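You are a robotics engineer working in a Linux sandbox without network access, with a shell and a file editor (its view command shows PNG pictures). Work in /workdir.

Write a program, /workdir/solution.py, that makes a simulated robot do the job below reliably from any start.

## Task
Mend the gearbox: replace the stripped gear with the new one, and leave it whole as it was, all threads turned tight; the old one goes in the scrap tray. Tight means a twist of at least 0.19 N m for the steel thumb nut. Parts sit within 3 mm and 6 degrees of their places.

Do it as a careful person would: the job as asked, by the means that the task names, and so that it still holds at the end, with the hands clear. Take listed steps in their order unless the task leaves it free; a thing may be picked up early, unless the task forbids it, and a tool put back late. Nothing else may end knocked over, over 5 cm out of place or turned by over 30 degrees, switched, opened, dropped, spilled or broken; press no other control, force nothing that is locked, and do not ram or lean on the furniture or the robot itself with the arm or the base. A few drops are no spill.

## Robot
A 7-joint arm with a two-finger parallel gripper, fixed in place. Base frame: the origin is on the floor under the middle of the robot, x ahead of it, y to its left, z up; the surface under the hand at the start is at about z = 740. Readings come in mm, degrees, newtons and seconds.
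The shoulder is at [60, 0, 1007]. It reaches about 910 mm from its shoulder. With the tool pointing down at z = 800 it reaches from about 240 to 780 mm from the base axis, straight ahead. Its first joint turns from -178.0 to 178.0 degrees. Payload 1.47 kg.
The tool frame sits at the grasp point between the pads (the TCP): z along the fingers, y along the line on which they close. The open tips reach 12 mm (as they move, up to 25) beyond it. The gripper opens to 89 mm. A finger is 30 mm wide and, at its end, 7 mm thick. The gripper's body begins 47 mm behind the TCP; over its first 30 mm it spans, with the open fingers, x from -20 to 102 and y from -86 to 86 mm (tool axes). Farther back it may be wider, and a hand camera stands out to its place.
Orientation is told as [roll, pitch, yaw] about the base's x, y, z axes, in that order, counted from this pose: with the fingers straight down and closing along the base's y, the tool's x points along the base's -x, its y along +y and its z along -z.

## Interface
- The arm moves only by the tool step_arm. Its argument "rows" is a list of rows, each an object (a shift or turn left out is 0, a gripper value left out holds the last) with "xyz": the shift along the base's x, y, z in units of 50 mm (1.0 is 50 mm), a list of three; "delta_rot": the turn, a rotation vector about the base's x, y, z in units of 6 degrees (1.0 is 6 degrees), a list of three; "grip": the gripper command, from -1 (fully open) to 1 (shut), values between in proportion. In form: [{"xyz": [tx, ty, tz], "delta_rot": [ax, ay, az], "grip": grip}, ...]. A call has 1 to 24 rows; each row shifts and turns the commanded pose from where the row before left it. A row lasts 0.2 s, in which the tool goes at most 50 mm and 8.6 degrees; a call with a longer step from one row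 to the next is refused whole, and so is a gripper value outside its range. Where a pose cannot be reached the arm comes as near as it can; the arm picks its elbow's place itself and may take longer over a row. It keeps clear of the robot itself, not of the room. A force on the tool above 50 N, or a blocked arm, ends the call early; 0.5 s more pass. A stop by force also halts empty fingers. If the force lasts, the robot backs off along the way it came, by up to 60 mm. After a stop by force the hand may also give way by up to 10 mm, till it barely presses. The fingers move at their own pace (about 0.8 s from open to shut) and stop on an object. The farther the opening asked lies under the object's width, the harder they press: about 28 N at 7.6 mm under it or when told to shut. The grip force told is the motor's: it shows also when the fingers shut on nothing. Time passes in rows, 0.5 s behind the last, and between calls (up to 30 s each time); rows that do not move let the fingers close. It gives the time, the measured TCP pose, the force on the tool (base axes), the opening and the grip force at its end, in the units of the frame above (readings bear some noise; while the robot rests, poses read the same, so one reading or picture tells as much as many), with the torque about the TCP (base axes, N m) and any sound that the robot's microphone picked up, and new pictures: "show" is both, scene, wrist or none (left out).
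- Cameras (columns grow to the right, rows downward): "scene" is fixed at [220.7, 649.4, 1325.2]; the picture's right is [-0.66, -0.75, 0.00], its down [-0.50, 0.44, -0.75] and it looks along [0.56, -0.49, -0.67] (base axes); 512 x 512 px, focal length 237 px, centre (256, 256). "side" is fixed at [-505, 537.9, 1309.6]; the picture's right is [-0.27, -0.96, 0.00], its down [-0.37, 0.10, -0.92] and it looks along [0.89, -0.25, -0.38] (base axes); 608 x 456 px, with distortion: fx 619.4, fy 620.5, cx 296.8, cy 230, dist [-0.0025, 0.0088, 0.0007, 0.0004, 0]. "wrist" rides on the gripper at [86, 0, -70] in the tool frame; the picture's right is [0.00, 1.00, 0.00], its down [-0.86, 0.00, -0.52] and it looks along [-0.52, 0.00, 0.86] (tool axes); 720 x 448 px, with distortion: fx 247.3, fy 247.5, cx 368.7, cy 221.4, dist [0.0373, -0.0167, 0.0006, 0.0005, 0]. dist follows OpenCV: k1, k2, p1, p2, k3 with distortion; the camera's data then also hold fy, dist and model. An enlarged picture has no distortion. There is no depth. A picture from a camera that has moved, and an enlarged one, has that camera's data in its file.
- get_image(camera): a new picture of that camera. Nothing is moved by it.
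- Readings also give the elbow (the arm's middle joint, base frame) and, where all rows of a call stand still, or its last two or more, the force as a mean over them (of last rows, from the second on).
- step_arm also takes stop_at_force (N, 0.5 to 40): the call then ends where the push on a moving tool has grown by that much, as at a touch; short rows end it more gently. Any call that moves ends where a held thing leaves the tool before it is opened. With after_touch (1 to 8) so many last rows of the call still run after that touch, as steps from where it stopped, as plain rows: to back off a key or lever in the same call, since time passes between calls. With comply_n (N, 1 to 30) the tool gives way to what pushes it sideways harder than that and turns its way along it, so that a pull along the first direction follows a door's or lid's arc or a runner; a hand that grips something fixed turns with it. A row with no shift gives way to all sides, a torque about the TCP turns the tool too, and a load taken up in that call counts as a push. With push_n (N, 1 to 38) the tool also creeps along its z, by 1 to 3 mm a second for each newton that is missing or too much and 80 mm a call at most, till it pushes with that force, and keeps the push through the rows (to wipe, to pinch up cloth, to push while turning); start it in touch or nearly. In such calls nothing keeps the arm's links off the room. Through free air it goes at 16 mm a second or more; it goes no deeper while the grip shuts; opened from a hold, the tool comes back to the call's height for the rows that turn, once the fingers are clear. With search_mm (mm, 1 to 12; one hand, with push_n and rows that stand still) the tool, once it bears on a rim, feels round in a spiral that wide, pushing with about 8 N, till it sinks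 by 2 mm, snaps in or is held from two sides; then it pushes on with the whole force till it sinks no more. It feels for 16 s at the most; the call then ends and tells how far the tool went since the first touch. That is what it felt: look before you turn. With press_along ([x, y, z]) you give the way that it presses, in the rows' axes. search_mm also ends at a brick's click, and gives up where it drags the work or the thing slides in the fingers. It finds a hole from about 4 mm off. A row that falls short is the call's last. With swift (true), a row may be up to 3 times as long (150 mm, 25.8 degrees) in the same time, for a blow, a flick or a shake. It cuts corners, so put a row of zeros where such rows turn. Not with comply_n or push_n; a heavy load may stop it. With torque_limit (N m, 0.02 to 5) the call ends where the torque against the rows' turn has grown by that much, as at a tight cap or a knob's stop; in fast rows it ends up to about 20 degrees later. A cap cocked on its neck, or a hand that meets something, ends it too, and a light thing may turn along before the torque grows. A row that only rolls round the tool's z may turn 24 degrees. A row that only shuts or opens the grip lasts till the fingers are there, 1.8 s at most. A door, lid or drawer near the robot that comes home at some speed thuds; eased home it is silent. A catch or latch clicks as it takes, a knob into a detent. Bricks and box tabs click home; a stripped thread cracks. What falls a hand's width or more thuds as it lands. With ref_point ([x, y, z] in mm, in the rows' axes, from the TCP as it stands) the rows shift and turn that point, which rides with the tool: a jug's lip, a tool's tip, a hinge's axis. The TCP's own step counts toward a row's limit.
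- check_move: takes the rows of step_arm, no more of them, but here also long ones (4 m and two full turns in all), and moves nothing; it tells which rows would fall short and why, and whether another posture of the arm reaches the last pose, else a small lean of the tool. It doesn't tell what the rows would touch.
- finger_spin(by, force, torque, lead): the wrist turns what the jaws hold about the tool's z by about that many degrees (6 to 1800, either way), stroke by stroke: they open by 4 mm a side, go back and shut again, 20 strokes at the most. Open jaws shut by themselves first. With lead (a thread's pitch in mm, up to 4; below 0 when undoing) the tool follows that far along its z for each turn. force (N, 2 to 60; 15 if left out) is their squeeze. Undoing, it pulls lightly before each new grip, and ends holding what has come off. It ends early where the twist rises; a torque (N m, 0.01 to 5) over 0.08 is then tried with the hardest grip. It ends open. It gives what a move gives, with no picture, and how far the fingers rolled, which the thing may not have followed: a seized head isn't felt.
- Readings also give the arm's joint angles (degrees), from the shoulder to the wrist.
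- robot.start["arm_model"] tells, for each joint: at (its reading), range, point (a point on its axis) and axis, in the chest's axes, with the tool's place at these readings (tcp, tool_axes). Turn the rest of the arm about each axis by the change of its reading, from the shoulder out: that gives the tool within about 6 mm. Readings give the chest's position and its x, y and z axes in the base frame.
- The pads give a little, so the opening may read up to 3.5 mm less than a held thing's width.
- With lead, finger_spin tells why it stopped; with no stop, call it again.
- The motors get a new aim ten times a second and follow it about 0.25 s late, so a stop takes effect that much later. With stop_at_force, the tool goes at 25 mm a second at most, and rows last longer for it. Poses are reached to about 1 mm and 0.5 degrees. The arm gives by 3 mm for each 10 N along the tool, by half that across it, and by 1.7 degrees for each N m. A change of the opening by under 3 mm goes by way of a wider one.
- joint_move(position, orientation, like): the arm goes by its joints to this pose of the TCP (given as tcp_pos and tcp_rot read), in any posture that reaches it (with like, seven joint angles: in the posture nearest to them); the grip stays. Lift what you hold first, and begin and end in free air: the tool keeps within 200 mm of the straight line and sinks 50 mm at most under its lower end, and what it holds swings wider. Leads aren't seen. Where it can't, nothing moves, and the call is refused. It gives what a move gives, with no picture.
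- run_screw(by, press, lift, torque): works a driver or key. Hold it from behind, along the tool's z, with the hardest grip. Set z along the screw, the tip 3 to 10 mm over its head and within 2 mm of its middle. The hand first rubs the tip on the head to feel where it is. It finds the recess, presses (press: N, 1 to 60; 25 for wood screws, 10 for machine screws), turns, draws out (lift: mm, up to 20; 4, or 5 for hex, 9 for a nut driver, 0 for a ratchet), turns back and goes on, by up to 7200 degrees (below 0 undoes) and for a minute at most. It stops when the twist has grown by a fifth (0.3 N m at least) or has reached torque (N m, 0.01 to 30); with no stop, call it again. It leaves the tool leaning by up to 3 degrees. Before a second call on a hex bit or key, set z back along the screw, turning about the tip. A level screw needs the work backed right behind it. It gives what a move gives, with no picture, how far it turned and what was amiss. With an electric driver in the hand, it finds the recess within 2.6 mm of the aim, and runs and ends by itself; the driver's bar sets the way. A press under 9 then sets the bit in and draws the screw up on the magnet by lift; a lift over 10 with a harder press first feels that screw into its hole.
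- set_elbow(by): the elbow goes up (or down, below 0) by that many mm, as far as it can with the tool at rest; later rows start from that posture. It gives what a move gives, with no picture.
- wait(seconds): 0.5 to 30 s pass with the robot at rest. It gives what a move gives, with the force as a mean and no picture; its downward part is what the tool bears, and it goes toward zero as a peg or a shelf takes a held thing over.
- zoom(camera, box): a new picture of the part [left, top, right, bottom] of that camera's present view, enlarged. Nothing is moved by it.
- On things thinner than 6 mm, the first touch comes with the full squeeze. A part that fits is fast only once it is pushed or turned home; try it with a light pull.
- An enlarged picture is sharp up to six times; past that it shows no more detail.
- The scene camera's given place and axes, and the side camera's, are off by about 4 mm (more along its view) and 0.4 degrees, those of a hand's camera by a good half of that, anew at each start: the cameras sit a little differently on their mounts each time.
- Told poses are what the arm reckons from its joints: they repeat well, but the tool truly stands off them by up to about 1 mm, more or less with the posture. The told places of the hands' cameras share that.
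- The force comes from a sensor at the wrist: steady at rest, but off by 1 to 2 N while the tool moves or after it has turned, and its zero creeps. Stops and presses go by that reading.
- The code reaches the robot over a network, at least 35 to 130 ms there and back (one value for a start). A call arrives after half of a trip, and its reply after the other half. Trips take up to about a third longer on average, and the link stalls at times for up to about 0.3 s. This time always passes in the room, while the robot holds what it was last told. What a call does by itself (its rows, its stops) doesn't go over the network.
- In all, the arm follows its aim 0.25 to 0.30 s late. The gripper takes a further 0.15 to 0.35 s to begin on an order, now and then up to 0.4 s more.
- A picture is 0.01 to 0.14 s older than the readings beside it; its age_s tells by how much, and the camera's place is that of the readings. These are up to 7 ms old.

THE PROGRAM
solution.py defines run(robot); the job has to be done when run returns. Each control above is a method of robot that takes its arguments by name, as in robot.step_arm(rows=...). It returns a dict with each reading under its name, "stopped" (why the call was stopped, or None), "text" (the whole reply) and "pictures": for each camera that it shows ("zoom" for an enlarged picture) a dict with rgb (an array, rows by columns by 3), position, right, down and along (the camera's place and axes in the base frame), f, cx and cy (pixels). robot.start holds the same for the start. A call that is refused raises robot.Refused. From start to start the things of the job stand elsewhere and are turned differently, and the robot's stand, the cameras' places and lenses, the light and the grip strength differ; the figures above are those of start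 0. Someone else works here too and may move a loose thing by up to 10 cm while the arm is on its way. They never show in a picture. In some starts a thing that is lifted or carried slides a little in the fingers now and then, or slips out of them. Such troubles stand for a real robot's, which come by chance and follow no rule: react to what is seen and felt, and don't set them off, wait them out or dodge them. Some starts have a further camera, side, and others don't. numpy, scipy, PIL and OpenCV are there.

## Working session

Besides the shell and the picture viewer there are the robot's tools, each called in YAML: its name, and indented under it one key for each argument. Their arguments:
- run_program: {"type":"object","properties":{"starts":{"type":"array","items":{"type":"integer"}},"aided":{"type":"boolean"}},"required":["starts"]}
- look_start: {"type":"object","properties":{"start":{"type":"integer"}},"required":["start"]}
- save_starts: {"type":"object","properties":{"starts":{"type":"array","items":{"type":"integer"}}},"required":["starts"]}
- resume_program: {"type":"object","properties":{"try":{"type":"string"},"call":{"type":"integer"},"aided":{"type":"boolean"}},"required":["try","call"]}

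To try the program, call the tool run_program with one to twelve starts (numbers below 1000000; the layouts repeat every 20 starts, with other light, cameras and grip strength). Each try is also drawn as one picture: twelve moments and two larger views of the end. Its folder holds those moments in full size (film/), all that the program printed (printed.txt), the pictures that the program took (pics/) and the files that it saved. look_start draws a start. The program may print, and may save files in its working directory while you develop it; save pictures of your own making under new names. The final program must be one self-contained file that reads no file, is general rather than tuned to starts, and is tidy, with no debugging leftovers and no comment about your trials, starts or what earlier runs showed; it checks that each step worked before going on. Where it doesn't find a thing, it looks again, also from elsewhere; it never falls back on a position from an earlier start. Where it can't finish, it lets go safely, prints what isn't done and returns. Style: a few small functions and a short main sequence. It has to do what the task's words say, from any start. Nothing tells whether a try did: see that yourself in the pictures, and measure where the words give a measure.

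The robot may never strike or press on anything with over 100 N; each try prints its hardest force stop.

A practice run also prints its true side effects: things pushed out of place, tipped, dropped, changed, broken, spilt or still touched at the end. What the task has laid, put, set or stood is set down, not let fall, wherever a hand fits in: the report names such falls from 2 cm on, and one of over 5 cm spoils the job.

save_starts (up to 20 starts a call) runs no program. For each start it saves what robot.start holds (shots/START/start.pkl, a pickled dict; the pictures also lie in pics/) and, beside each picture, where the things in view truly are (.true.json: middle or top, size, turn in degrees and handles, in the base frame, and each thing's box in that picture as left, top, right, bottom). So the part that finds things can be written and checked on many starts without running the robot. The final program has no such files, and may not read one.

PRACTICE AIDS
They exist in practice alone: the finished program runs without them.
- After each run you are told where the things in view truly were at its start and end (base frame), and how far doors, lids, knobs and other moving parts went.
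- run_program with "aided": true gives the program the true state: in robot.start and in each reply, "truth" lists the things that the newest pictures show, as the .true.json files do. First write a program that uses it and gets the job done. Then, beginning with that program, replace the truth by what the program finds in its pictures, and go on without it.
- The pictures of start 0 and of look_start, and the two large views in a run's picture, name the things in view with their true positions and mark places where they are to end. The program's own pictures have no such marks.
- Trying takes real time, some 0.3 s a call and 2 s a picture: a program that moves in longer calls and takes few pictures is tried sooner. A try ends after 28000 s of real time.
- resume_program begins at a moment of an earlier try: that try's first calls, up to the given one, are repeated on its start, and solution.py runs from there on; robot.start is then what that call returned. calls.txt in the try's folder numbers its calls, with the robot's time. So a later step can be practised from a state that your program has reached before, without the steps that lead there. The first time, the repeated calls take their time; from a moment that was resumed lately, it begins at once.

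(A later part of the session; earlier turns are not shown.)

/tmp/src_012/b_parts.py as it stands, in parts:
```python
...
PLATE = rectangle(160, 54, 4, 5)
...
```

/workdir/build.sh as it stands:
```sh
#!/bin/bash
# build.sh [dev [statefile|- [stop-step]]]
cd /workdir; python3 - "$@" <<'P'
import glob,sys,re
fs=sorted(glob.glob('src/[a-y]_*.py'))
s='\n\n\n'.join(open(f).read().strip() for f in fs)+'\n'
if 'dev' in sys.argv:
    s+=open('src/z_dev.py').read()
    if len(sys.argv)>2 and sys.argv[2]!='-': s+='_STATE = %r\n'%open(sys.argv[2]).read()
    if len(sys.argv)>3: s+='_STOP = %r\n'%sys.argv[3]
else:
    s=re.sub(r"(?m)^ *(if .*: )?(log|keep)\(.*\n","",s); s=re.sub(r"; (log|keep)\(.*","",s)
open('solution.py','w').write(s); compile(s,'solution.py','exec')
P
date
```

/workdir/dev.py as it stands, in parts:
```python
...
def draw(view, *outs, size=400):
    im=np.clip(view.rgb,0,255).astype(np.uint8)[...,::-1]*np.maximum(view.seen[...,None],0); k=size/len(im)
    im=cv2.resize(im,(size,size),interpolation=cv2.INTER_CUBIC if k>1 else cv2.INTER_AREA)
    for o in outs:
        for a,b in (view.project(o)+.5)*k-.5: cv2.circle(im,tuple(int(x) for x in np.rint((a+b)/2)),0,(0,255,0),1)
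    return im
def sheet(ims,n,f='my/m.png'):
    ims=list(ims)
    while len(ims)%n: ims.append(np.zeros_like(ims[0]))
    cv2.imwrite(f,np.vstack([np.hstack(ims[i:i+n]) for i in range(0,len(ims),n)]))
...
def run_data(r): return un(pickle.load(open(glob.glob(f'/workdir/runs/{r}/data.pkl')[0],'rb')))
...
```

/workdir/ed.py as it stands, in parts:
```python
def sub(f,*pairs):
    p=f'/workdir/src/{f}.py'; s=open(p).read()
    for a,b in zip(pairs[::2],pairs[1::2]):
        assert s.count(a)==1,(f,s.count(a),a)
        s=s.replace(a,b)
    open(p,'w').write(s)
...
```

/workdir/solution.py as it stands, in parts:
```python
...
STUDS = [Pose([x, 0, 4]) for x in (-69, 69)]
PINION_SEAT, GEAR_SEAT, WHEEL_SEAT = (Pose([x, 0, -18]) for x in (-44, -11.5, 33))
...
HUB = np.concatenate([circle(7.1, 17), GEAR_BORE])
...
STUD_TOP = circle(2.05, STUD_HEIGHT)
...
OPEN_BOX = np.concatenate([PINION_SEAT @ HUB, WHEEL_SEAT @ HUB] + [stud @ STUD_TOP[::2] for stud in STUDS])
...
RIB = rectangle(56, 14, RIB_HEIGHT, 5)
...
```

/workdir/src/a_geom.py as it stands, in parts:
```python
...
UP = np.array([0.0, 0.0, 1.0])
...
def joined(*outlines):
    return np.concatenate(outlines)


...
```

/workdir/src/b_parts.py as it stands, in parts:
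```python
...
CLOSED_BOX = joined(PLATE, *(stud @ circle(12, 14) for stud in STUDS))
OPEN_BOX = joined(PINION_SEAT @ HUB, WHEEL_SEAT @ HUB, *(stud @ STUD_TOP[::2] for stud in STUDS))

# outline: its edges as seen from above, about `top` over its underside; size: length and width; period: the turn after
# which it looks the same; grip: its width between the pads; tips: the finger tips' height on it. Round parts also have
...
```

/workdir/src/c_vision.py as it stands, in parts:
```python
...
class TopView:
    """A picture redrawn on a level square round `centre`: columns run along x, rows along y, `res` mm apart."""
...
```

```bash
cd /workdir && cat src/g_steps.py src/z_dev.py xdrop.py brief.sh dev.py ed.py
```

```text
# ---------------------------------------------------------------- the steps of the job

STROKE = 286
LEAD = PITCH * STROKE / 360
SNUG, TIGHT, FIRM = 0.17, 0.22, 0.38


def calibrate(hand, box):
    """Learn how the camera sits on its mount by seeing the nuts from all sides and touching the cover's rib."""
    hand.move(with_wrist(box @ (85 * UP), np.copysign(135, hand.wrist)), opening=89)
    hand.mount_error, sights = Pose(), []
    for picture in hand.look_round([box @ stud @ (NUT.top * UP) for stud in STUDS], 24):
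        for stud in STUDS:
            if fit_loose(picture, NUT, box @ stud, 12)[1] > 0.45:
                seen = picture["camera"].inv() @ fit_exactly(picture, NUT, box @ stud, 12) @ (NUT.top * UP)
                sights.append((picture["camera"], seen / np.linalg.norm(seen), stud @ (NUT.top * UP)))
    if len(sights) < 6:
        raise Failed("the thumb nuts do not show")

    def unpack(x):
        return Pose(hand.mount.R.T @ [x[0], x[1], 0], rotation(x[2:5])), box.moved(x[5:8], UP * x[8])

    def misses(x):
        error, pose = unpack(x)
        off = [np.cross((camera @ error).inv() @ (pose @ top), ray) for camera, ray, top in sights]
        return np.concatenate([np.ravel(off) / 0.15, x[:2] / 2.5, x[2:5] / 0.2])

    fit = least_squares(misses, np.zeros(9), loss="soft_l1", f_scale=2)
    log('calib', fit.x, len(sights), fit.fun.std() * .15)
    error, box = unpack(fit.x)
    hand.move(Pose(box @ ((RIB_HEIGHT + TIPS + 9) * UP), hand.aim.R), opening=SHUT)
    if np.median(abs(fit.fun)) > 3 or not hand.feel(-20 * UP):
        raise Failed("the gearbox is not where it seemed to be")
    lift = hand.pose.p[2] - TIPS - RIB_HEIGHT - box.p[2]
    log('touch', lift, box.p[2] + lift)
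    hand.mount_error = error.moved(hand.mount.R.T @ UP * lift)
    return box.moved(UP * lift)


def find_gearbox(job):
    hand = job.hand
    pictures = list(dict(hand.robot.start["pictures"], wrist=hand.look()).values())
    for hint in gearbox_hints(pictures):
        pictures = job.overview(hint); keep('over', pictures)
        box, score = fit_box(pictures[2:], CLOSED_BOX, [*hint[:2], BENCH + BOX_HEIGHT])
        if score > 0.5:
            box = calibrate(hand, box)
            job.box = job.cover.pose = min(spun(box, 360, 180), key=lambda pose: abs(wrist_angle(pose)))
            job.bench = Bench(pictures, box @ (-BOX_HEIGHT * UP))
            for nut, stud in zip(job.nuts, STUDS):
                nut.pose = job.box @ stud
            return
    raise Failed("the gearbox does not show")


def grip_nut(job, nut, guess, wrist):
    """Bring the open jaws round a nut that is on its stud."""
    hand = job.hand
    job.go(with_wrist(guess @ (55 * UP), wrist), NUT.grip + 11)
    picture = hand.look(guess @ NUT.outline, 10)
    if fit_loose(picture, NUT, guess, 10)[1] < 0.45:
        job.survey_bench()
        raise Failed("the thumb nut does not show on its stud")
    nut.pose = fit_exactly(picture, NUT, guess, 10)
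    log('nut', nut.pose.p - guess.p)
    job.reach_for(nut, with_wrist(nut.pose.p, wrist))


def unscrew(job, nut, seat):
    """Undo a nut stroke by stroke, until a light pull lifts it off."""
    hand = job.hand
    grip_nut(job, nut, nut.pose, STROKE / 2)
    for _ in range(14):
        rise = np.clip(seat.p[2] + THREAD_LENGTH - nut.pose.p[2], 0, LEAD)
        hand.send([grip_row(SHUT)] + roll_rows(STROKE, rise))
        nut.pose = nut.pose.moved(rise * UP)
        if not job.holds(nut):
            raise Failed("the grip on the thumb nut was lost")
        turning = Pose(nut.pose @ ((NUT.tips + TIPS) * UP), hand.aim.R)
        if nut.pose.p[2] - seat.p[2] > THREAD_LENGTH - 1 and not hand.feel(12 * UP, 4, 1):
            job.held, job.grasp = nut, Pose(-(NUT.tips + TIPS) * UP)
            return
        hand.send(hand.path([turning], 5) + [grip_row(NUT.grip + 9)] + roll_rows(-STROKE))
    raise Failed("the thumb nut does not come off")


def take_off_nut(job, index):
    nut, seat = job.nuts[index], job.box @ STUDS[index]
    if not job.held and sits(nut, seat, THREAD_LENGTH + 2):
        unscrew(job, nut, seat)
    job.put_on_mat(nut)


def take_off_cover(job):
    job.put_on_mat(job.cover)


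def survey_gears(job):
    """Look into the open gearbox and note its pose and that of the middle gear's seat."""
    view = job.easiest([job.box.spun(90), job.box.spun(-90)])
    job.go(job.above(view @ Pose([40, 0, 0])), OPEN)
    picture = job.hand.look(job.box @ PLATE - 10 * UP, 10); keep('open', [picture, job.box])
    box, score, seat = fit_open_box(picture, job.box, 10)
    if score < 0.45:
        job.survey_bench()
        raise Failed("the gears do not show")
    job.box, job.gear_seat = upright(box.p, job.box.yaw + wrap(box.yaw - job.box.yaw, 180)), seat


def scrap_old_gear(job):
    if job.held is not job.old:
        if not job.old.pose:
            survey_gears(job)
            job.old.pose = job.gear_seat
        job.locate(job.old)
        job.pick(job.old)
    tray = job.locate(job.tray)
    if not job.lay(upright(tray @ (4 * UP), job.hand.aim.yaw), 9):
        raise Failed("the tray's floor is not where it shows")
    if apart(job.old.pose.p, tray.p) > 25:
        raise Failed("the stripped gear is not in the tray")


def fit_new_gear(job):
    hand = job.hand
    job.put_on_mat(job.new)
    survey_gears(job)
    job.fetch(job.new)
    goal = job.insert(job.gear_seat, job.box.yaw, GEAR.period, GEAR.top)
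    for swing in (2, -4, 7, -10, 14, -18, 18, -18, 9):
        if not 2 < hand.pose.p[2] - goal.p[2] < 12:
            break
        hand.send([row(-UP)] + roll_rows(swing, step=0.7))
        job.lower(goal)
    if abs(hand.pose.p[2] - goal.p[2]) > 2:
        raise Failed("the new gear does not go in")
    job.release()
    if not sits(job.new, job.gear_seat):
        raise Failed("the new gear is not seated")


def fit_cover(job):
    job.put_on_mat(job.cover)
    survey_gears(job)
    job.fetch(job.cover)
    goal = job.insert(job.box, job.box.yaw, 360, 4 + STUD_HEIGHT)
    if abs(job.hand.pose.p[2] - goal.p[2]) > 2:
        raise Failed("the cover does not go on")
    job.release()
    if not sits(job.cover, job.box):
        raise Failed("the cover is not seated")


def find_stud(job, index):
    """The exact seat of a nut, from a look straight down on its stud."""
    seat = job.box @ STUDS[index]
    job.go(job.above(job.easiest([job.box.spun(180 * index + turn) for turn in (-40, 0, 40)])), OPEN)
    picture = job.hand.look(seat.p, 12); keep('stud', [picture, seat])
    view = TopView(picture, seat @ (STUD_HEIGHT * UP), 12, 0.1)
    pose, score = refine(view, STUD_TOP, search(view, STUD_TOP, [seat], 6)[0], [1, 1, 0, 0, 0, 0], (3, 2, 2))
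    log('stud', pose.p - seat.p, score)
    if score < SEEN:
        job.survey_bench()
        raise Failed("the stud does not show")
    return pose


def start_nut(job, index):
    """Set a nut on its stud and turn it under a light push; a pull shows whether the thread has caught."""
    hand, nut = job.hand, job.nuts[index]
    job.put_on_mat(nut)
    start = find_stud(job, index).moved(THREAD_LENGTH * UP)
    job.fetch(nut)
    goal = job.insert(start, with_wrist(start.p, -STROKE / 2).yaw, 1, STUD_HEIGHT - THREAD_LENGTH)
    if abs(hand.pose.p[2] - goal.p[2]) > 2.5:
        raise Failed("the thumb nut has missed its stud")
    pushed = start.moved((hand.pose.p[2] - goal.p[2] - 1.2) * UP)
    turns = [pushed.spun(-STROKE * t).moved(-LEAD * t * UP) @ start.inv() @ goal for t in np.linspace(0, 1, 10)]
    hand.send(hand.path(turns, 5))
    if not hand.feel(14 * UP, 7, 1):
        raise Failed("the thumb nut has not caught its thread")
    hand.grip(NUT.grip + 11)
    job.held, nut.pose = None, start.moved(-LEAD * UP)


def regrip(hand, nut, opening, angle):
    """Take a new grip on a nut, with the wrist far enough back to turn it clockwise by `angle`."""
    back = with_wrist(nut.pose @ ((NUT.tips + TIPS) * UP), min(hand.wrist, STROKE / 2 - angle))
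    hand.send([grip_row(NUT.grip + 9)] + hand.path([upright(back.p, hand.aim.yaw), back], 5) + [grip_row(opening)])
    if abs(hand.opening - NUT.grip) > 4:
        raise Failed("the grip on the thumb nut was lost")


def turn_firmly(hand, nut):
    """Turn a nut on in small steps with the full grip; tells the most twist (N m) that it has steadily withstood."""
    regrip(hand, nut, SHUT, 60)
    twists, most = [0, 0], 0
    for step in range(20):
        hand.send(roll_rows(-3))
        twists.append(hand.twist)
        most = max(most, np.median(twists[-3:]))
        if most >= FIRM or (step > 5 and most < SNUG):
            break
    log('tight', most, twists[2:])
    return most


def tighten_nut(job, index):
    """Run a nut down with a lighter grip, then turn it tight slowly with the full one."""
    hand, nut, seat = job.hand, job.nuts[index], job.box @ STUDS[index]
    grip_nut(job, nut, nut.pose, np.clip(hand.wrist, -STROKE / 2, STROKE / 2))
    for stroke in range(16):
        regrip(hand, nut, NUT.grip - 6, STROKE)
        snug = hand.send(roll_rows(-STROKE, -LEAD), torque_limit=SNUG)
        nut.pose = nut.pose.at_height(max(seat.p[2], nut.pose.p[2] - PITCH * (hand.wrist + STROKE / 2) / 360))
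        if (snug or stroke * LEAD > THREAD_LENGTH) and turn_firmly(hand, nut) >= TIGHT:
            break
    else:
        raise Failed("the thumb nut does not get tight")
    hand.grip(NUT.grip + 11)
    job.go(job.above(hand.aim), OPEN)
    if not (job.sees(nut, nut.pose) and abs(nut.pose.p[2] - seat.p[2]) < 2):
        raise Failed("the thumb nut is not down on the cover")


STEPS = [
    ("find the gearbox", find_gearbox),
    ("find the new gear", lambda job: job.locate(job.new)),
    ("take off the first nut", lambda job: take_off_nut(job, 0)),
    ("take off the second nut", lambda job: take_off_nut(job, 1)),
    ("take off the cover", take_off_cover),
    ("lay the stripped gear in the scrap tray", scrap_old_gear),
    ("fit the new gear", fit_new_gear),
    ("fit the cover", fit_cover),
    ("start the first nut", lambda job: start_nut(job, 0)),
    ("tighten the first nut", lambda job: tighten_nut(job, 0)),
    ("start the second nut", lambda job: start_nut(job, 1)),
    ("tighten the second nut", lambda job: tighten_nut(job, 1)),
]


def attempt(job, name, step):
    for _ in range(5):
        try:
            step(job)
            return True
        except (Failed, job.hand.robot.Refused) as trouble:
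            print(f"{name}: {trouble}"); log('TROUBLE', trouble)
            job.notice_loss()
    return False


def stand_clear(job):
    """Lay down whatever is still held, and lift the open hand away."""
    if job.held:
        attempt(job, "lay down the part in hand", lambda job: job.held and job.park())
    if job.held:
        job.hand.feel(-150 * UP, 4, 3)
    job.hand.grip(job.hand.opening + 10)
    job.hand.feel(20 * UP, 8, 4)
    job.hand.send(job.hand.path([within_reach(job.hand.aim.moved(100 * UP))], 35))


def run(robot):
    job, todo = Job(robot), list(STEPS)
    while todo and attempt(job, *todo[0]):
        todo.pop(0)
    stand_clear(job)
    print("Not done: " + "; ".join(name for name, _ in todo) if todo else "The gearbox is mended.")


# ---- development harness
import pickle as _pk, io as _io, base64 as _b64, zlib as _zl
np.set_printoptions(precision=2, suppress=True, linewidth=200)
_K = {}
_STATE = None
def log(*a):
    with open('log.txt', 'a') as f: print('   ', *[round(float(x), 2) if isinstance(x, (float, np.floating)) else x for x in a], file=f)
def _plain(x):
    if type(x).__name__ in ('Pose', 'Bench'): return {'_cls': type(x).__name__, **_plain(dict(x.__dict__))}
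    if isinstance(x, dict): return {k: _plain(v) for k, v in x.items()}
    if isinstance(x, list): return [_plain(v) for v in x]
    return x
def keep(k, v): _K.setdefault(k, []).append(_plain(v))
class _Spy:
    def __init__(s, r): s._r = r; s.start = r.start; s.Refused = r.Refused; s.n = 0
    def __getattr__(s, name):
        if name.startswith('__'): raise AttributeError(name)
        def call(**k):
            rep = getattr(s._r, name)(**k); s.n += 1
            with open('log.txt', 'a') as f:
                if 'tcp_pos' in rep:
                    extra = [l for l in rep['text'].split('\n') if not l.startswith(('t:', 'tcp_', 'ft_', 'mom', 'grip', 'finger_f', 'joint', 'elbow', 'chest', 'mean f'))]
                    extra = ['TOUCH' if 'force on the tool changed by as much as was asked' in e else e[:260] for e in extra]
                    print(s.n, 't%.0f' % rep['t'], *rep['tcp_pos'], '|', *rep['tcp_rot'], 'F', *rep['ft_force'], 'Mz', rep['moment'][2], 'w', rep['gripper_width'], round(rep['finger_force']), 'q7', round(rep['joint angles'][6]), *[f'{a[:6]}={b}' for a, b in k.items() if a not in ('rows', 'position', 'like', 'orientation')], *extra, file=f)
            return rep
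        return call
_NAMES = 'Pose Bench Part Job Hand GEAR NUT COVER TRAY'.split()
class _P(_pk.Pickler):
    def persistent_id(s, o):
        if type(o) is _Spy: return 'robot'
        for n in _NAMES:
            if o is globals()[n]: return n
_attempt = attempt
def attempt(job, name, step):
    n = job.hand.robot.n; log('=====', name, 'after call', n)
    job.hand.lens = dict(job.hand.lens, rgb=job.hand.lens['rgb'] * 0)
    b = _io.BytesIO(); _P(b).dump((job, name, n)); open(f'state_{n}.txt', 'w').write(_b64.b64encode(_zl.compress(b.getvalue())).decode())
    if name == _STOP: raise _Stop
    return _attempt(job, name, step)
class _Stop(Exception): pass
_STOP = None
_run = run
def run(robot):
    global Job, STEPS
    spy = _Spy(robot)
    try:
        if _STATE:
            u = _pk.Unpickler(_io.BytesIO(_zl.decompress(_b64.b64decode(_STATE)))); u.persistent_load = lambda n: spy if n == 'robot' else globals()[n]
            job, name, spy.n = u.load()
            STEPS = STEPS[[s[0] for s in STEPS].index(name):]
            Job.__init__ = lambda self, robot: self.__dict__.update(job.__dict__)
        _run(spy)
    except _Stop: pass
    finally: _pk.dump(_K, open('data.pkl', 'wb'))

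# ---- practice only: let go of carried parts at random
import random as _rnd, os as _os
_R = _rnd.Random(_os.urandom(8)); _D = {'job': None, 'left': 0}
_attempt2 = attempt
def attempt(job, name, step):
    _D.update(job=job, left=int(_R.random() < _PDROP.get(name.split()[-1], 0.5)))
    return _attempt2(job, name, step)
_getattr = _Spy.__getattr__
def _step_arm(s, rows, **k):
    call = _getattr(s, 'step_arm')
    if _D['left'] and _D['job'].held and len(rows) >= 5 and not k and _D['job'].hand.pose.p[2] > 0 and sum(np.linalg.norm(r.get('xyz', [0])) for r in rows) > 0.8:
        _D['left'] = 0; n = _R.randrange(0, len(rows) - 2); rows = [dict(r) for r in rows[:n + 3]]
        rows[n].update(grip_row(_D['job'].hand.opening + 8))
        call(rows=rows); rep = call(rows=[grip_row(0)]); log('TROUBLE injected drop', _D['job'].held.name, _D['job'].box.inv() @ np.array(rep['tcp_pos']))
        return dict(rep, stopped='the held thing left the tool')
    return call(rows=rows, **k)
_Spy.step_arm = _step_arm
_PDROP = {}
#!/bin/bash
# brief.sh runs/NNN_start*  : only the remarkable lines
for d in "$@"; do echo "== $d"; python3 - $d <<'P'
import sys,re
step=''
for l in open(sys.argv[1]+'/log.txt'):
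    l=' '.join(l.split()); v=[[float(x) for x in m.split()] for m in re.findall(r'\[([-0-9. e]+)\]',l)]
    if l.startswith('====='): step=l[6:]; continue
    sc=re.search(r'score ([-0-9.]+)',l); sc=float(sc[1]) if sc else 1
    odd=(l.startswith('grasp') and (max(map(abs,v[0]))>2 or sc<.62 or float(re.search(r'slant ([0-9.]+)',l)[1])>2)) or (l.startswith('sees') and (sc<.65 or (max(map(abs,v[1]))>3.5 and 'find the' not in step and 'tray' not in l) or float(re.search(r'tilt ([0-9.]+)',l)[1])>2.5)) \
        or l.startswith(('TROUBLE','scan','search','tight','refind')) or ('stopped' in l and 'torque grew' not in l) or 'sound' in l.lower() or 'heard' in l
    if odd:
        if step: print('  #',step); step=''
        print('    ',l[:200])
P
done
import pickle, json, glob, time
for f in ['a_geom','b_parts','c_vision','d_find','e_hand']:
    try: src=open(f'/workdir/src/{f}.py').read()
    except FileNotFoundError: continue
    exec(compile(src,f,'exec'))
np.set_printoptions(precision=2,suppress=True,linewidth=160)
def load(f):
    c = json.load(open(f.replace('.png', '.json'))); c = {k: (np.array(v, float) if isinstance(v, list) else v) for k, v in c.items()}
    c['rgb'] = cv2.imread(f)[..., ::-1].copy(); return c
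def draw(view, *outs, size=400):
    im=np.clip(view.rgb,0,255).astype(np.uint8)[...,::-1]*np.maximum(view.seen[...,None],0); k=size/len(im)
    im=cv2.resize(im,(size,size),interpolation=cv2.INTER_CUBIC if k>1 else cv2.INTER_AREA)
    for o in outs:
        for a,b in (view.project(o)+.5)*k-.5: cv2.circle(im,tuple(int(x) for x in np.rint((a+b)/2)),0,(0,255,0),1)
    return im
def sheet(ims,n,f='my/m.png'):
    ims=list(ims)
    while len(ims)%n: ims.append(np.zeros_like(ims[0]))
    cv2.imwrite(f,np.vstack([np.hstack(ims[i:i+n]) for i in range(0,len(ims),n)]))
S5=[0,1,2,3,4,5,6,7,8,13,17,19]
def data(s): return pickle.load(open(f'runs/005_start{s}/data.pkl','rb'))
def un(x):
    if isinstance(x,dict) and x.get('_cls')=='Pose': return Pose(x['p'],x['R'])
    if isinstance(x,dict): return {k:un(v) for k,v in x.items()}
    if isinstance(x,list): return [un(v) for v in x]
    return x
def run_data(r): return un(pickle.load(open(glob.glob(f'/workdir/runs/{r}/data.pkl')[0],'rb')))
def log(*a): print('   ',*a)
def keep(*a): pass
KIND=lambda n:{'c':COVER,'t':NUT}.get(n[0],TRAY if 'tray' in n else GEAR)
def show(n,p,pose):
    im=(255*(p['rgb'][...,::-1]/255)**.6).astype(np.uint8).copy()
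    cs,_=cv2.findContours(p['free'],cv2.RETR_LIST,cv2.CHAIN_APPROX_SIMPLE); cv2.drawContours(im,cs,-1,(0,0,255),1)
    if pose:
      for u in pixels(p,p['camera'],(pose@KIND(n).outline).mean(1)): cv2.circle(im,(int(u[0]),int(u[1])),1,(0,255,0),-1)
    c=np.zeros((450,720,3),np.uint8); f=min(450/im.shape[0],720/im.shape[1]); im=cv2.resize(im,None,fx=f,fy=f)[:450,:720]; c[:im.shape[0],:im.shape[1]]=im
    return c
def sub(f,*pairs):
    p=f'/workdir/src/{f}.py'; s=open(p).read()
    for a,b in zip(pairs[::2],pairs[1::2]):
        assert s.count(a)==1,(f,s.count(a),a)
        s=s.replace(a,b)
    open(p,'w').write(s)
def redef(f,name,new):
    """replace a def (function or method) by name"""
    import ast
    p=f'/workdir/src/{f}.py'; s=open(p).read(); L=s.split('\n')
    n=[x for x in ast.walk(ast.parse(s)) if isinstance(x,ast.FunctionDef) and x.name==name]; assert len(n)==1,(name,len(n))
    L[n[0].lineno-1:n[0].end_lineno]=new.strip('\n').split('\n') if new.strip() else []
    import re
    s=re.sub(r'\n{4,}','\n\n\n','\n'.join(L)); s=re.sub(r'\n{3,}(    )',r'\n\n\1',s)
    open(p,'w').write(s)
```

```bash
cd /workdir && cat t19.py && cat > t20.py <<'E'
exec(open('dev.py').read())
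ims=[]
for s in (5,10,13):
    d=run_data(f'012_start{s}')
    pics=d['over'][-1]; box=d['open'][0][1]
    for p in pics[:2]:
        v=TopView(p,box@(-30*UP),130,0.5)
        v.rgb=255*(v.rgb/255)**.7
        ims.append(draw(v,box@HOUSING,box@PLATE,size=520))
sheet(ims,3)
E
python3 t20.py; cat shots/5/*.true.json 2>/dev/null | head -60; ls shots/5 shots/5/pics
```

```text
exec(open('dev.py').read())
ims=[]
for s in (1,2,4,8,9,10,13,17):
    D=run_data(f'013_start{s}'); i=0
    for l in open(f'runs/013_start{s}/log.txt'):
        if 'injected' in l:
            for n,p,g,r,pose,sc in D['sees'][i:i+2]:
                K=KIND(n)
                if not K.drums: continue
                t0=time.time(); q,s2=fit_tumbled(p,K,g,r+20); t0=time.time()-t0
                im=show(n,p,None)
                for u in pixels(p,p['camera'],(q@showing(K,q.inv()@p['camera'].p)).mean(1)): cv2.circle(im,(int(u[0]),int(u[1])),2,(0,255,0),-1)
                im=cv2.resize(im,(300,188),interpolation=cv2.INTER_AREA); cv2.putText(im,'%d %.2f t%.0f z%.0f %.0fs'%(s,s2,q.tilt,(q@waist(K))[2],t0),(5,20),0,.6,(255,0,0),2); ims.append(im)
        i+=l.strip().startswith('sees')
sheet(ims,5)
shots/5:
pics
start.pkl

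shots/5/pics:
000_scene.json
000_scene.png
000_scene.true.json
000_side.json
000_side.png
000_side.true.json
000_wrist.json
000_wrist.png
000_wrist.true.json
```

View /workdir/my/m.png

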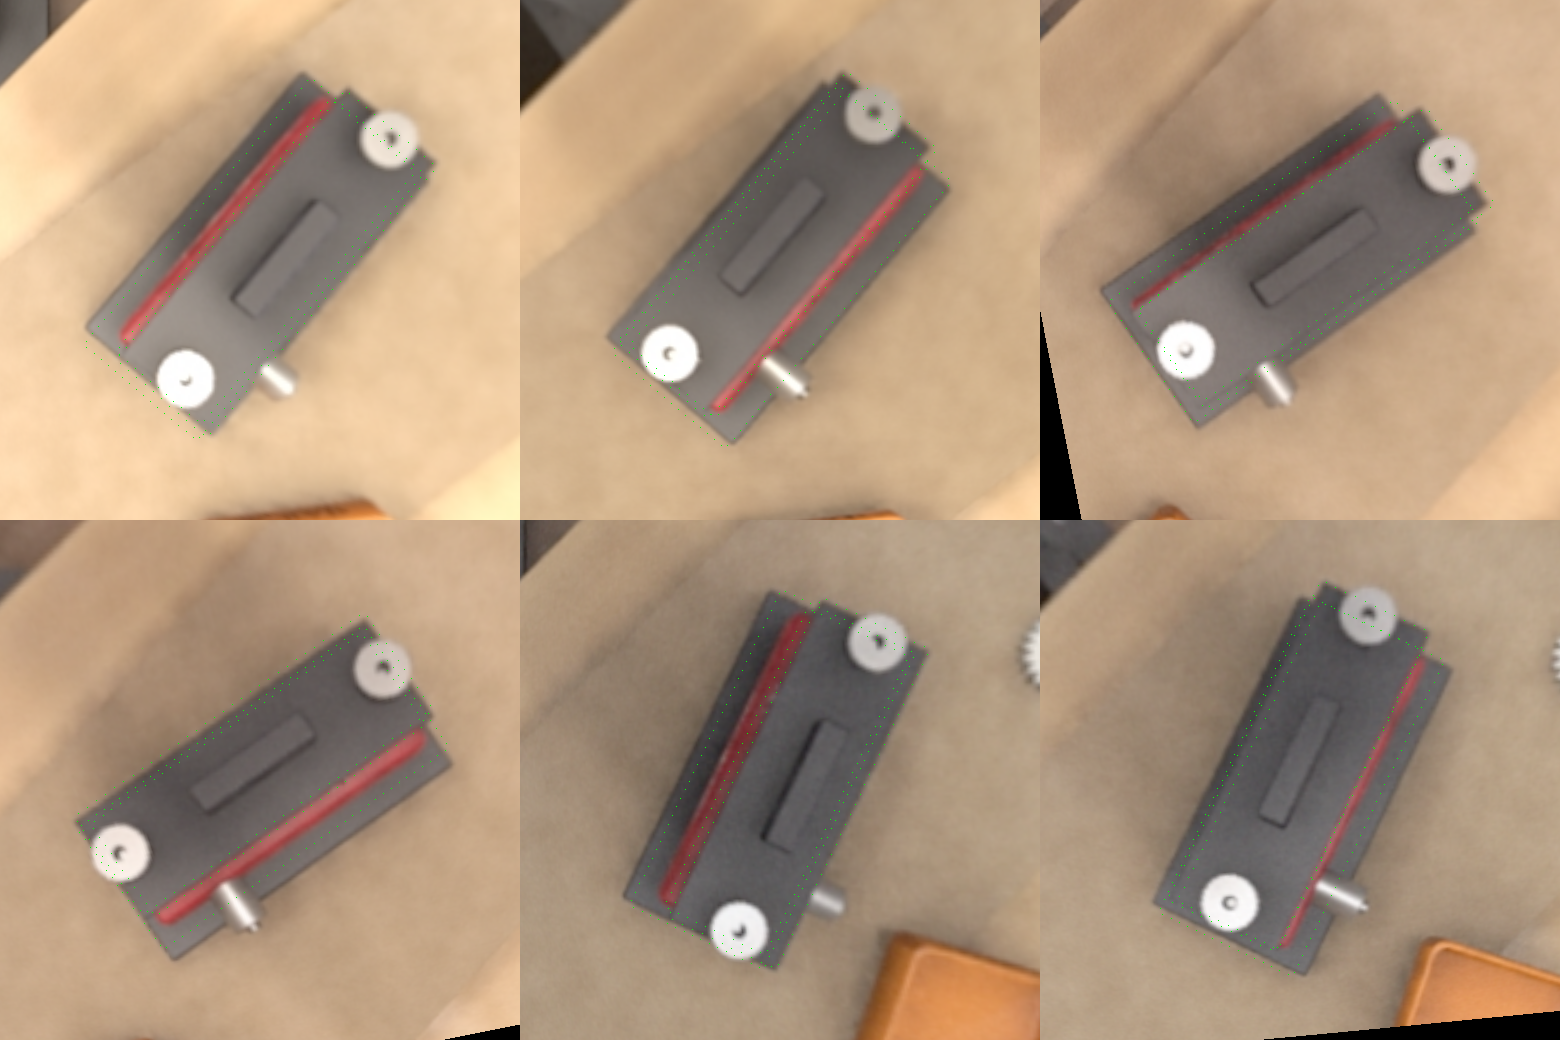

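```bash
cd /workdir && python3 - <<'E'
from ed import *
sub('b_parts',"""OPEN_BOX = joined(PINION_SEAT @ HUB, WHEEL_SEAT @ HUB, *(stud @ STUD_TOP[::2] for stud in STUDS))
""","""OPEN_BOX = joined(PINION_SEAT @ HUB, WHEEL_SEAT @ HUB, *(stud @ STUD_TOP[::2] for stud in STUDS))
BOX_EDGES, LID = joined(OPEN_BOX, HOUSING), joined(PLATE, RIB)
""")
E
./build.sh dev; tail -5 solution.py
```

```text
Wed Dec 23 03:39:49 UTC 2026
            STEPS = STEPS[[s[0] for s in STEPS].index(name):]
            Job.__init__ = lambda self, robot: self.__dict__.update(job.__dict__)
        _run(spy)
    except _Stop: pass
    finally: _pk.dump(_K, open('data.pkl', 'wb'))
```

run_program:
  starts: [20,21,22,23,24,26,27,29]

```text
start 20: the program ran to its end; ended at 513 s after 263 calls; force stops 0; side effects: none; picture: runs/014_start20/film.png
truly, at the start (base frame, mm): gearbox housing middle [564.0, 287.0, 784.0], turned -35.0 degrees; brass pinion middle [525.0, 308.0, 796.0], turned -35.0 degrees; large gear middle [588.0, 263.0, 796.0], turned -35.0 degrees; new gear middle [734.0, 144.0, 759.0], turned 57.0 degrees; gear cover middle [561.0, 282.0, 815.0], turned -35.0 degrees; steel thumb nut middle [504.0, 322.0, 817.0], turned -35.0 degrees; steel thumb nut middle [617.0, 242.0, 817.0], turned -35.0 degrees; stripped gear middle [552.0, 290.0, 796.0], turned -35.0 degrees; scrap top [426.0, 409.0, 755.0], turned 98.0 degrees; brown work mat middle [527.0, 286.0, 745.0], turned -45.0 degrees
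truly, at the end (base frame, mm): gearbox housing middle [563.0, 286.0, 784.0], turned -35.0 degrees; brass pinion middle [523.0, 306.0, 796.0], turned -35.0 degrees; large gear middle [586.0, 262.0, 796.0], turned -35.0 degrees; new gear middle [550.0, 287.0, 796.0], turned -17.0 degrees; gear cover middle [559.0, 281.0, 815.0], turned -35.0 degrees; steel thumb nut middle [503.0, 320.0, 817.0], turned 112.0 degrees; steel thumb nut middle [616.0, 241.0, 817.0], turned -106.0 degrees; stripped gear middle [425.0, 408.0, 763.0], turned -10.0 degrees; scrap top [426.0, 409.0, 755.0], turned 98.0 degrees; brown work mat middle [527.0, 286.0, 745.0], turned -45.0 degrees; scrap tray middle [426.0, 409.0, 765.0], turned 98.0 degrees; gearbox leaflet middle [807.0, 469.0, 873.0], turned -34.0 degrees
The gearbox is mended.

start 21: the program ran to its end; ended at 537 s after 273 calls; force stops 0; side effects: none; picture: runs/014_start21/film.png
truly, at the start (base frame, mm): gearbox housing middle [312.0, 323.0, 784.0], turned -62.0 degrees; brass pinion middle [287.0, 359.0, 796.0], turned -62.0 degrees; large gear middle [322.0, 291.0, 796.0], turned -62.0 degrees; new gear middle [366.0, 466.0, 759.0], turned 53.0 degrees; gear cover middle [307.0, 320.0, 815.0], turned -62.0 degrees; steel thumb nut middle [275.0, 381.0, 817.0], turned -62.0 degrees; steel thumb nut middle [339.0, 259.0, 817.0], turned -62.0 degrees; stripped gear middle [303.0, 330.0, 796.0], turned -62.0 degrees; scrap top [455.0, 425.0, 752.0], turned -117.0 degrees; brown work mat middle [349.0, 328.0, 745.0], turned -45.0 degrees; scrap tray middle [456.0, 426.0, 762.0], turned -117.0 degrees; gearbox leaflet middle [642.0, 528.0, 873.0], turned -46.0 degrees
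truly, at the end (base frame, mm): gearbox housing middle [313.0, 321.0, 784.0], turned -64.0 degrees; brass pinion middle [288.0, 358.0, 796.0], turned -64.0 degrees; large gear middle [323.0, 288.0, 796.0], turned -64.0 degrees; new gear middle [303.0, 328.0, 796.0], turned 45.0 degrees; gear cover middle [308.0, 317.0, 815.0], turned -64.0 degrees; steel thumb nut middle [277.0, 380.0, 817.0], turned 109.0 degrees; steel thumb nut middle [338.0, 256.0, 817.0], turned -93.0 degrees; stripped gear middle [456.0, 426.0, 761.0], turned -172.0 degrees; scrap top [457.0, 426.0, 752.0], turned -118.0 degrees; brown work mat middle [349.0, 328.0, 745.0], turned -45.0 degrees; scrap tray middle [457.0, 427.0, 762.0], turned -118.0 degrees; gearbox leaflet middle [642.0, 528.0, 873.0], turned -46.0 degrees
The gearbox is mended.

start 22: the program ran to its end; ended at 569 s after 287 calls; force stops 0; side effects: none; picture: runs/014_start22/film.png
truly, at the start (base frame, mm): gearbox housing middle [527.0, 205.0, 784.0], turned -57.0 degrees; brass pinion middle [498.0, 239.0, 796.0], turned -57.0 degrees; large gear middle [540.0, 174.0, 796.0], turned -57.0 degrees; new gear middle [585.0, 329.0, 748.0], turned 112.0 degrees; gear cover middle [522.0, 202.0, 815.0], turned -57.0 degrees; steel thumb nut middle [484.0, 260.0, 817.0], turned -57.0 degrees; steel thumb nut middle [560.0, 144.0, 817.0], turned -57.0 degrees; stripped gear middle [517.0, 212.0, 796.0], turned -57.0 degrees; scrap top [396.0, 358.0, 755.0], turned -37.0 degrees
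truly, at the end (base frame, mm): gearbox housing middle [526.0, 206.0, 784.0], turned -58.0 degrees; brass pinion middle [497.0, 240.0, 796.0], turned -58.0 degrees; large gear middle [538.0, 175.0, 796.0], turned -58.0 degrees; new gear middle [515.0, 213.0, 796.0], turned -4.0 degrees; gear cover middle [520.0, 202.0, 815.0], turned -58.0 degrees; steel thumb nut middle [484.0, 261.0, 817.0], turned 111.0 degrees; steel thumb nut middle [557.0, 144.0, 817.0], turned -85.0 degrees; stripped gear middle [395.0, 360.0, 763.0], turned -39.0 degrees; scrap top [396.0, 359.0, 755.0], turned -37.0 degrees; brown work mat middle [525.0, 190.0, 745.0], turned -37.0 degrees; scrap tray middle [396.0, 359.0, 765.0], turned -37.0 degrees; gearbox leaflet middle [666.0, 503.0, 873.0], turned -51.0 degrees
The gearbox is mended.

start 23: the program ran to its end; ended at 611 s after 313 calls; force stops 0; side effects: none; picture: runs/014_start23/film.png
truly, at the start (base frame, mm): gearbox housing middle [447.0, 269.0, 784.0], turned -73.0 degrees; brass pinion middle [429.0, 310.0, 796.0], turned -73.0 degrees; large gear middle [451.0, 236.0, 796.0], turned -73.0 degrees; new gear middle [530.0, 138.0, 759.0], turned 15.0 degrees; gear cover middle [442.0, 267.0, 815.0], turned -73.0 degrees; steel thumb nut middle [422.0, 334.0, 817.0], turned -73.0 degrees; steel thumb nut middle [462.0, 201.0, 817.0], turned -73.0 degrees; stripped gear middle [439.0, 279.0, 796.0], turned -73.0 degrees; scrap top [351.0, 432.0, 755.0], turned -46.0 degrees; brown work mat middle [453.0, 246.0, 745.0], turned -46.0 degrees; scrap tray middle [351.0, 432.0, 765.0], turned -46.0 degrees; gearbox leaflet middle [684.0, 448.0, 873.0], turned -62.0 degrees
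truly, at the end (base frame, mm): gearbox housing middle [447.0, 270.0, 784.0], turned -74.0 degrees; brass pinion middle [429.0, 310.0, 796.0], turned -74.0 degrees; large gear middle [451.0, 236.0, 796.0], turned -73.0 degrees; new gear middle [438.0, 279.0, 796.0], turned 125.0 degrees; gear cover middle [442.0, 268.0, 815.0], turned -74.0 degrees; steel thumb nut middle [422.0, 334.0, 817.0], turned 107.0 degrees; steel thumb nut middle [461.0, 202.0, 817.0], turned -106.0 degrees; stripped gear middle [353.0, 433.0, 763.0], turned -53.0 degrees; scrap top [351.0, 433.0, 755.0], turned -46.0 degrees; brown work mat middle [453.0, 246.0, 745.0], turned -46.0 degrees; scrap tray middle [351.0, 433.0, 765.0], turned -46.0 degrees; gearbox leaflet middle [684.0, 448.0, 873.0], turned -62.0 degrees
start the second nut: the thumb nut has not caught its thread
The gearbox is mended.

start 24: the program ran to its end; ended at 553 s after 255 calls; force stops 0; side effects: none; picture: runs/014_start24/film.png
truly, at the start (base frame, mm): gearbox housing middle [439.0, 194.0, 784.0], turned -38.0 degrees; brass pinion middle [400.0, 216.0, 796.0], turned -38.0 degrees; large gear middle [461.0, 169.0, 796.0], turned -38.0 degrees; new gear middle [622.0, 276.0, 755.0], turned -48.0 degrees; gear cover middle [435.0, 189.0, 815.0], turned -38.0 degrees; steel thumb nut middle [381.0, 232.0, 817.0], turned -38.0 degrees; steel thumb nut middle [489.0, 146.0, 817.0], turned -38.0 degrees; stripped gear middle [427.0, 197.0, 796.0], turned -38.0 degrees; scrap top [484.0, 364.0, 755.0], turned -96.0 degrees; brown work mat middle [437.0, 254.0, 745.0], turned -42.0 degrees; scrap tray middle [484.0, 364.0, 765.0], turned -96.0 degrees
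truly, at the end (base frame, mm): gearbox housing middle [438.0, 192.0, 784.0], turned -38.0 degrees; brass pinion middle [400.0, 215.0, 796.0], turned -38.0 degrees; large gear middle [460.0, 167.0, 796.0], turned -38.0 degrees; new gear middle [425.0, 195.0, 796.0], turned -146.0 degrees; gear cover middle [434.0, 188.0, 815.0], turned -38.0 degrees; steel thumb nut middle [380.0, 230.0, 817.0], turned 129.0 degrees; steel thumb nut middle [488.0, 145.0, 817.0], turned -86.0 degrees; stripped gear middle [484.0, 364.0, 763.0], turned 81.0 degrees; scrap top [485.0, 364.0, 755.0], turned -96.0 degrees; brown work mat middle [438.0, 255.0, 745.0], turned -42.0 degrees; scrap tray middle [485.0, 364.0, 765.0], turned -96.0 degrees; gearbox leaflet middle [661.0, 507.0, 873.0], turned -44.0 degrees
The gearbox is mended.

start 26: the program ran to its end; ended at 1092 s after 637 calls; force stops 0; side effects: none; picture: runs/014_start26/film.png
truly, at the start (base frame, mm): gearbox housing middle [473.0, 355.0, 784.0], turned -102.0 degrees; brass pinion middle [476.0, 399.0, 796.0], turned -102.0 degrees; large gear middle [460.0, 324.0, 796.0], turned -102.0 degrees; new gear middle [564.0, 531.0, 748.0], turned 42.0 degrees; gear cover middle [467.0, 356.0, 815.0], turned -102.0 degrees; steel thumb nut middle [481.0, 423.0, 817.0], turned -102.0 degrees; steel thumb nut middle [453.0, 288.0, 817.0], turned -102.0 degrees; stripped gear middle [471.0, 367.0, 796.0], turned -102.0 degrees; scrap top [406.0, 528.0, 755.0], turned 102.0 degrees; brown work mat middle [459.0, 377.0, 745.0], turned -48.0 degrees; scrap tray middle [406.0, 528.0, 765.0], turned 102.0 degrees
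truly, at the end (base frame, mm): gearbox housing middle [471.0, 349.0, 784.0], turned -104.0 degrees; brass pinion middle [476.0, 394.0, 796.0], turned -106.0 degrees; large gear middle [458.0, 318.0, 796.0], turned -104.0 degrees; new gear middle [468.0, 362.0, 796.0], turned -85.0 degrees; gear cover middle [466.0, 351.0, 815.0], turned -104.0 degrees; steel thumb nut middle [481.0, 418.0, 817.0], turned 116.0 degrees; steel thumb nut middle [449.0, 284.0, 817.0], turned -115.0 degrees; stripped gear middle [408.0, 529.0, 763.0], turned -90.0 degrees; scrap top [406.0, 529.0, 755.0], turned 101.0 degrees; brown work mat middle [459.0, 378.0, 745.0], turned -48.0 degrees; scrap tray middle [406.0, 529.0, 765.0], turned 101.0 degrees
tighten the first nut: the thumb nut does not get tight
tighten the second nut: the thumb nut does not get tight
The gearbox is mended.

start 27: the program ran to its end; ended at 552 s after 278 calls; force stops 0; side effects: none; picture: runs/014_start27/film.png
truly, at the start (base frame, mm): gearbox housing middle [396.0, 304.0, 784.0], turned -47.0 degrees; brass pinion middle [362.0, 332.0, 796.0], turned -47.0 degrees; large gear middle [414.0, 276.0, 796.0], turned -47.0 degrees; new gear middle [552.0, 258.0, 758.0], turned 3.0 degrees; gear cover middle [392.0, 300.0, 815.0], turned -47.0 degrees; steel thumb nut middle [345.0, 351.0, 817.0], turned -47.0 degrees; steel thumb nut middle [439.0, 250.0, 817.0], turned -47.0 degrees; stripped gear middle [385.0, 309.0, 796.0], turned -47.0 degrees; scrap top [266.0, 429.0, 755.0], turned -43.0 degrees; brown work mat middle [378.0, 248.0, 745.0], turned -43.0 degrees; scrap tray middle [266.0, 429.0, 765.0], turned -43.0 degrees; gearbox leaflet middle [652.0, 436.0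, 873.0], turned -53.0 degrees
truly, at the end (base frame, mm): gearbox housing middle [396.0, 303.0, 784.0], turned -48.0 degrees; brass pinion middle [362.0, 332.0, 796.0], turned -48.0 degrees; large gear middle [414.0, 275.0, 796.0], turned -48.0 degrees; new gear middle [383.0, 308.0, 796.0], turned -47.0 degrees; gear cover middle [392.0, 299.0, 815.0], turned -48.0 degrees; steel thumb nut middle [345.0, 350.0, 817.0], turned 142.0 degrees; steel thumb nut middle [438.0, 248.0, 817.0], turned -84.0 degrees; stripped gear middle [266.0, 430.0, 763.0], turned -18.0 degrees; scrap top [267.0, 429.0, 755.0], turned -43.0 degrees; scrap tray middle [267.0, 429.0, 765.0], turned -43.0 degrees; brown work mat middle [378.0, 249.0, 745.0], turned -43.0 degrees; gearbox leaflet middle [652.0, 436.0, 873.0], turned -53.0 degrees; red t-shirt middle [241.0, 731.0, 779.0], its own corners (two of the hem, then the upper outer ends) [[302.0, 707.0, 745.0], [233.0, 709.0, 745.0], [174.0, 815.0, 745.0], [252.0, 777.0, 745.0]], the middle of its top edge [243.0, 755.0, 823.0], 17% lying open
The gearbox is mended.

start 29: the program ran to its end; ended at 546 s after 277 calls; force stops 0; side effects: none; picture: runs/014_start29/film.png
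truly, at the start (base frame, mm): gearbox housing middle [382.0, -31.0, 784.0], turned -81.0 degrees; brass pinion middle [369.0, 12.0, 796.0], turned -81.0 degrees; large gear middle [381.0, -64.0, 796.0], turned -81.0 degrees; new gear middle [490.0, -102.0, 759.0], turned 175.0 degrees; gear cover middle [376.0, -32.0, 815.0], turned -81.0 degrees; steel thumb nut middle [365.0, 37.0, 817.0], turned -81.0 degrees; steel thumb nut middle [387.0, -100.0, 817.0], turned -81.0 degrees; stripped gear middle [375.0, -20.0, 796.0], turned -81.0 degrees; scrap top [444.0, 145.0, 755.0], turned -84.0 degrees; brown work mat middle [411.0, -65.0, 745.0], turned -84.0 degrees; gearbox leaflet middle [741.0, 3.0, 873.0], turned -103.0 degrees; scrap tray middle [444.0, 145.0, 765.0], turned -84.0 degrees
truly, at the end (base frame, mm): gearbox housing middle [383.0, -30.0, 784.0], turned -82.0 degrees; brass pinion middle [371.0, 13.0, 796.0], turned -82.0 degrees; large gear middle [382.0, -63.0, 796.0], turned -82.0 degrees; new gear middle [375.0, -19.0, 796.0], turned 80.0 degrees; gear cover middle [377.0, -31.0, 815.0], turned -83.0 degrees; steel thumb nut middle [368.0, 38.0, 817.0], turned 77.0 degrees; steel thumb nut middle [386.0, -99.0, 817.0], turned -120.0 degrees; stripped gear middle [446.0, 146.0, 763.0], turned -53.0 degrees; scrap top [444.0, 145.0, 755.0], turned -84.0 degrees; scrap tray middle [444.0, 145.0, 765.0], turned -84.0 degrees; brown work mat middle [412.0, -64.0, 745.0], turned -84.0 degrees; gearbox leaflet middle [741.0, 3.0, 873.0], turned -103.0 degrees
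The gearbox is mended.
```

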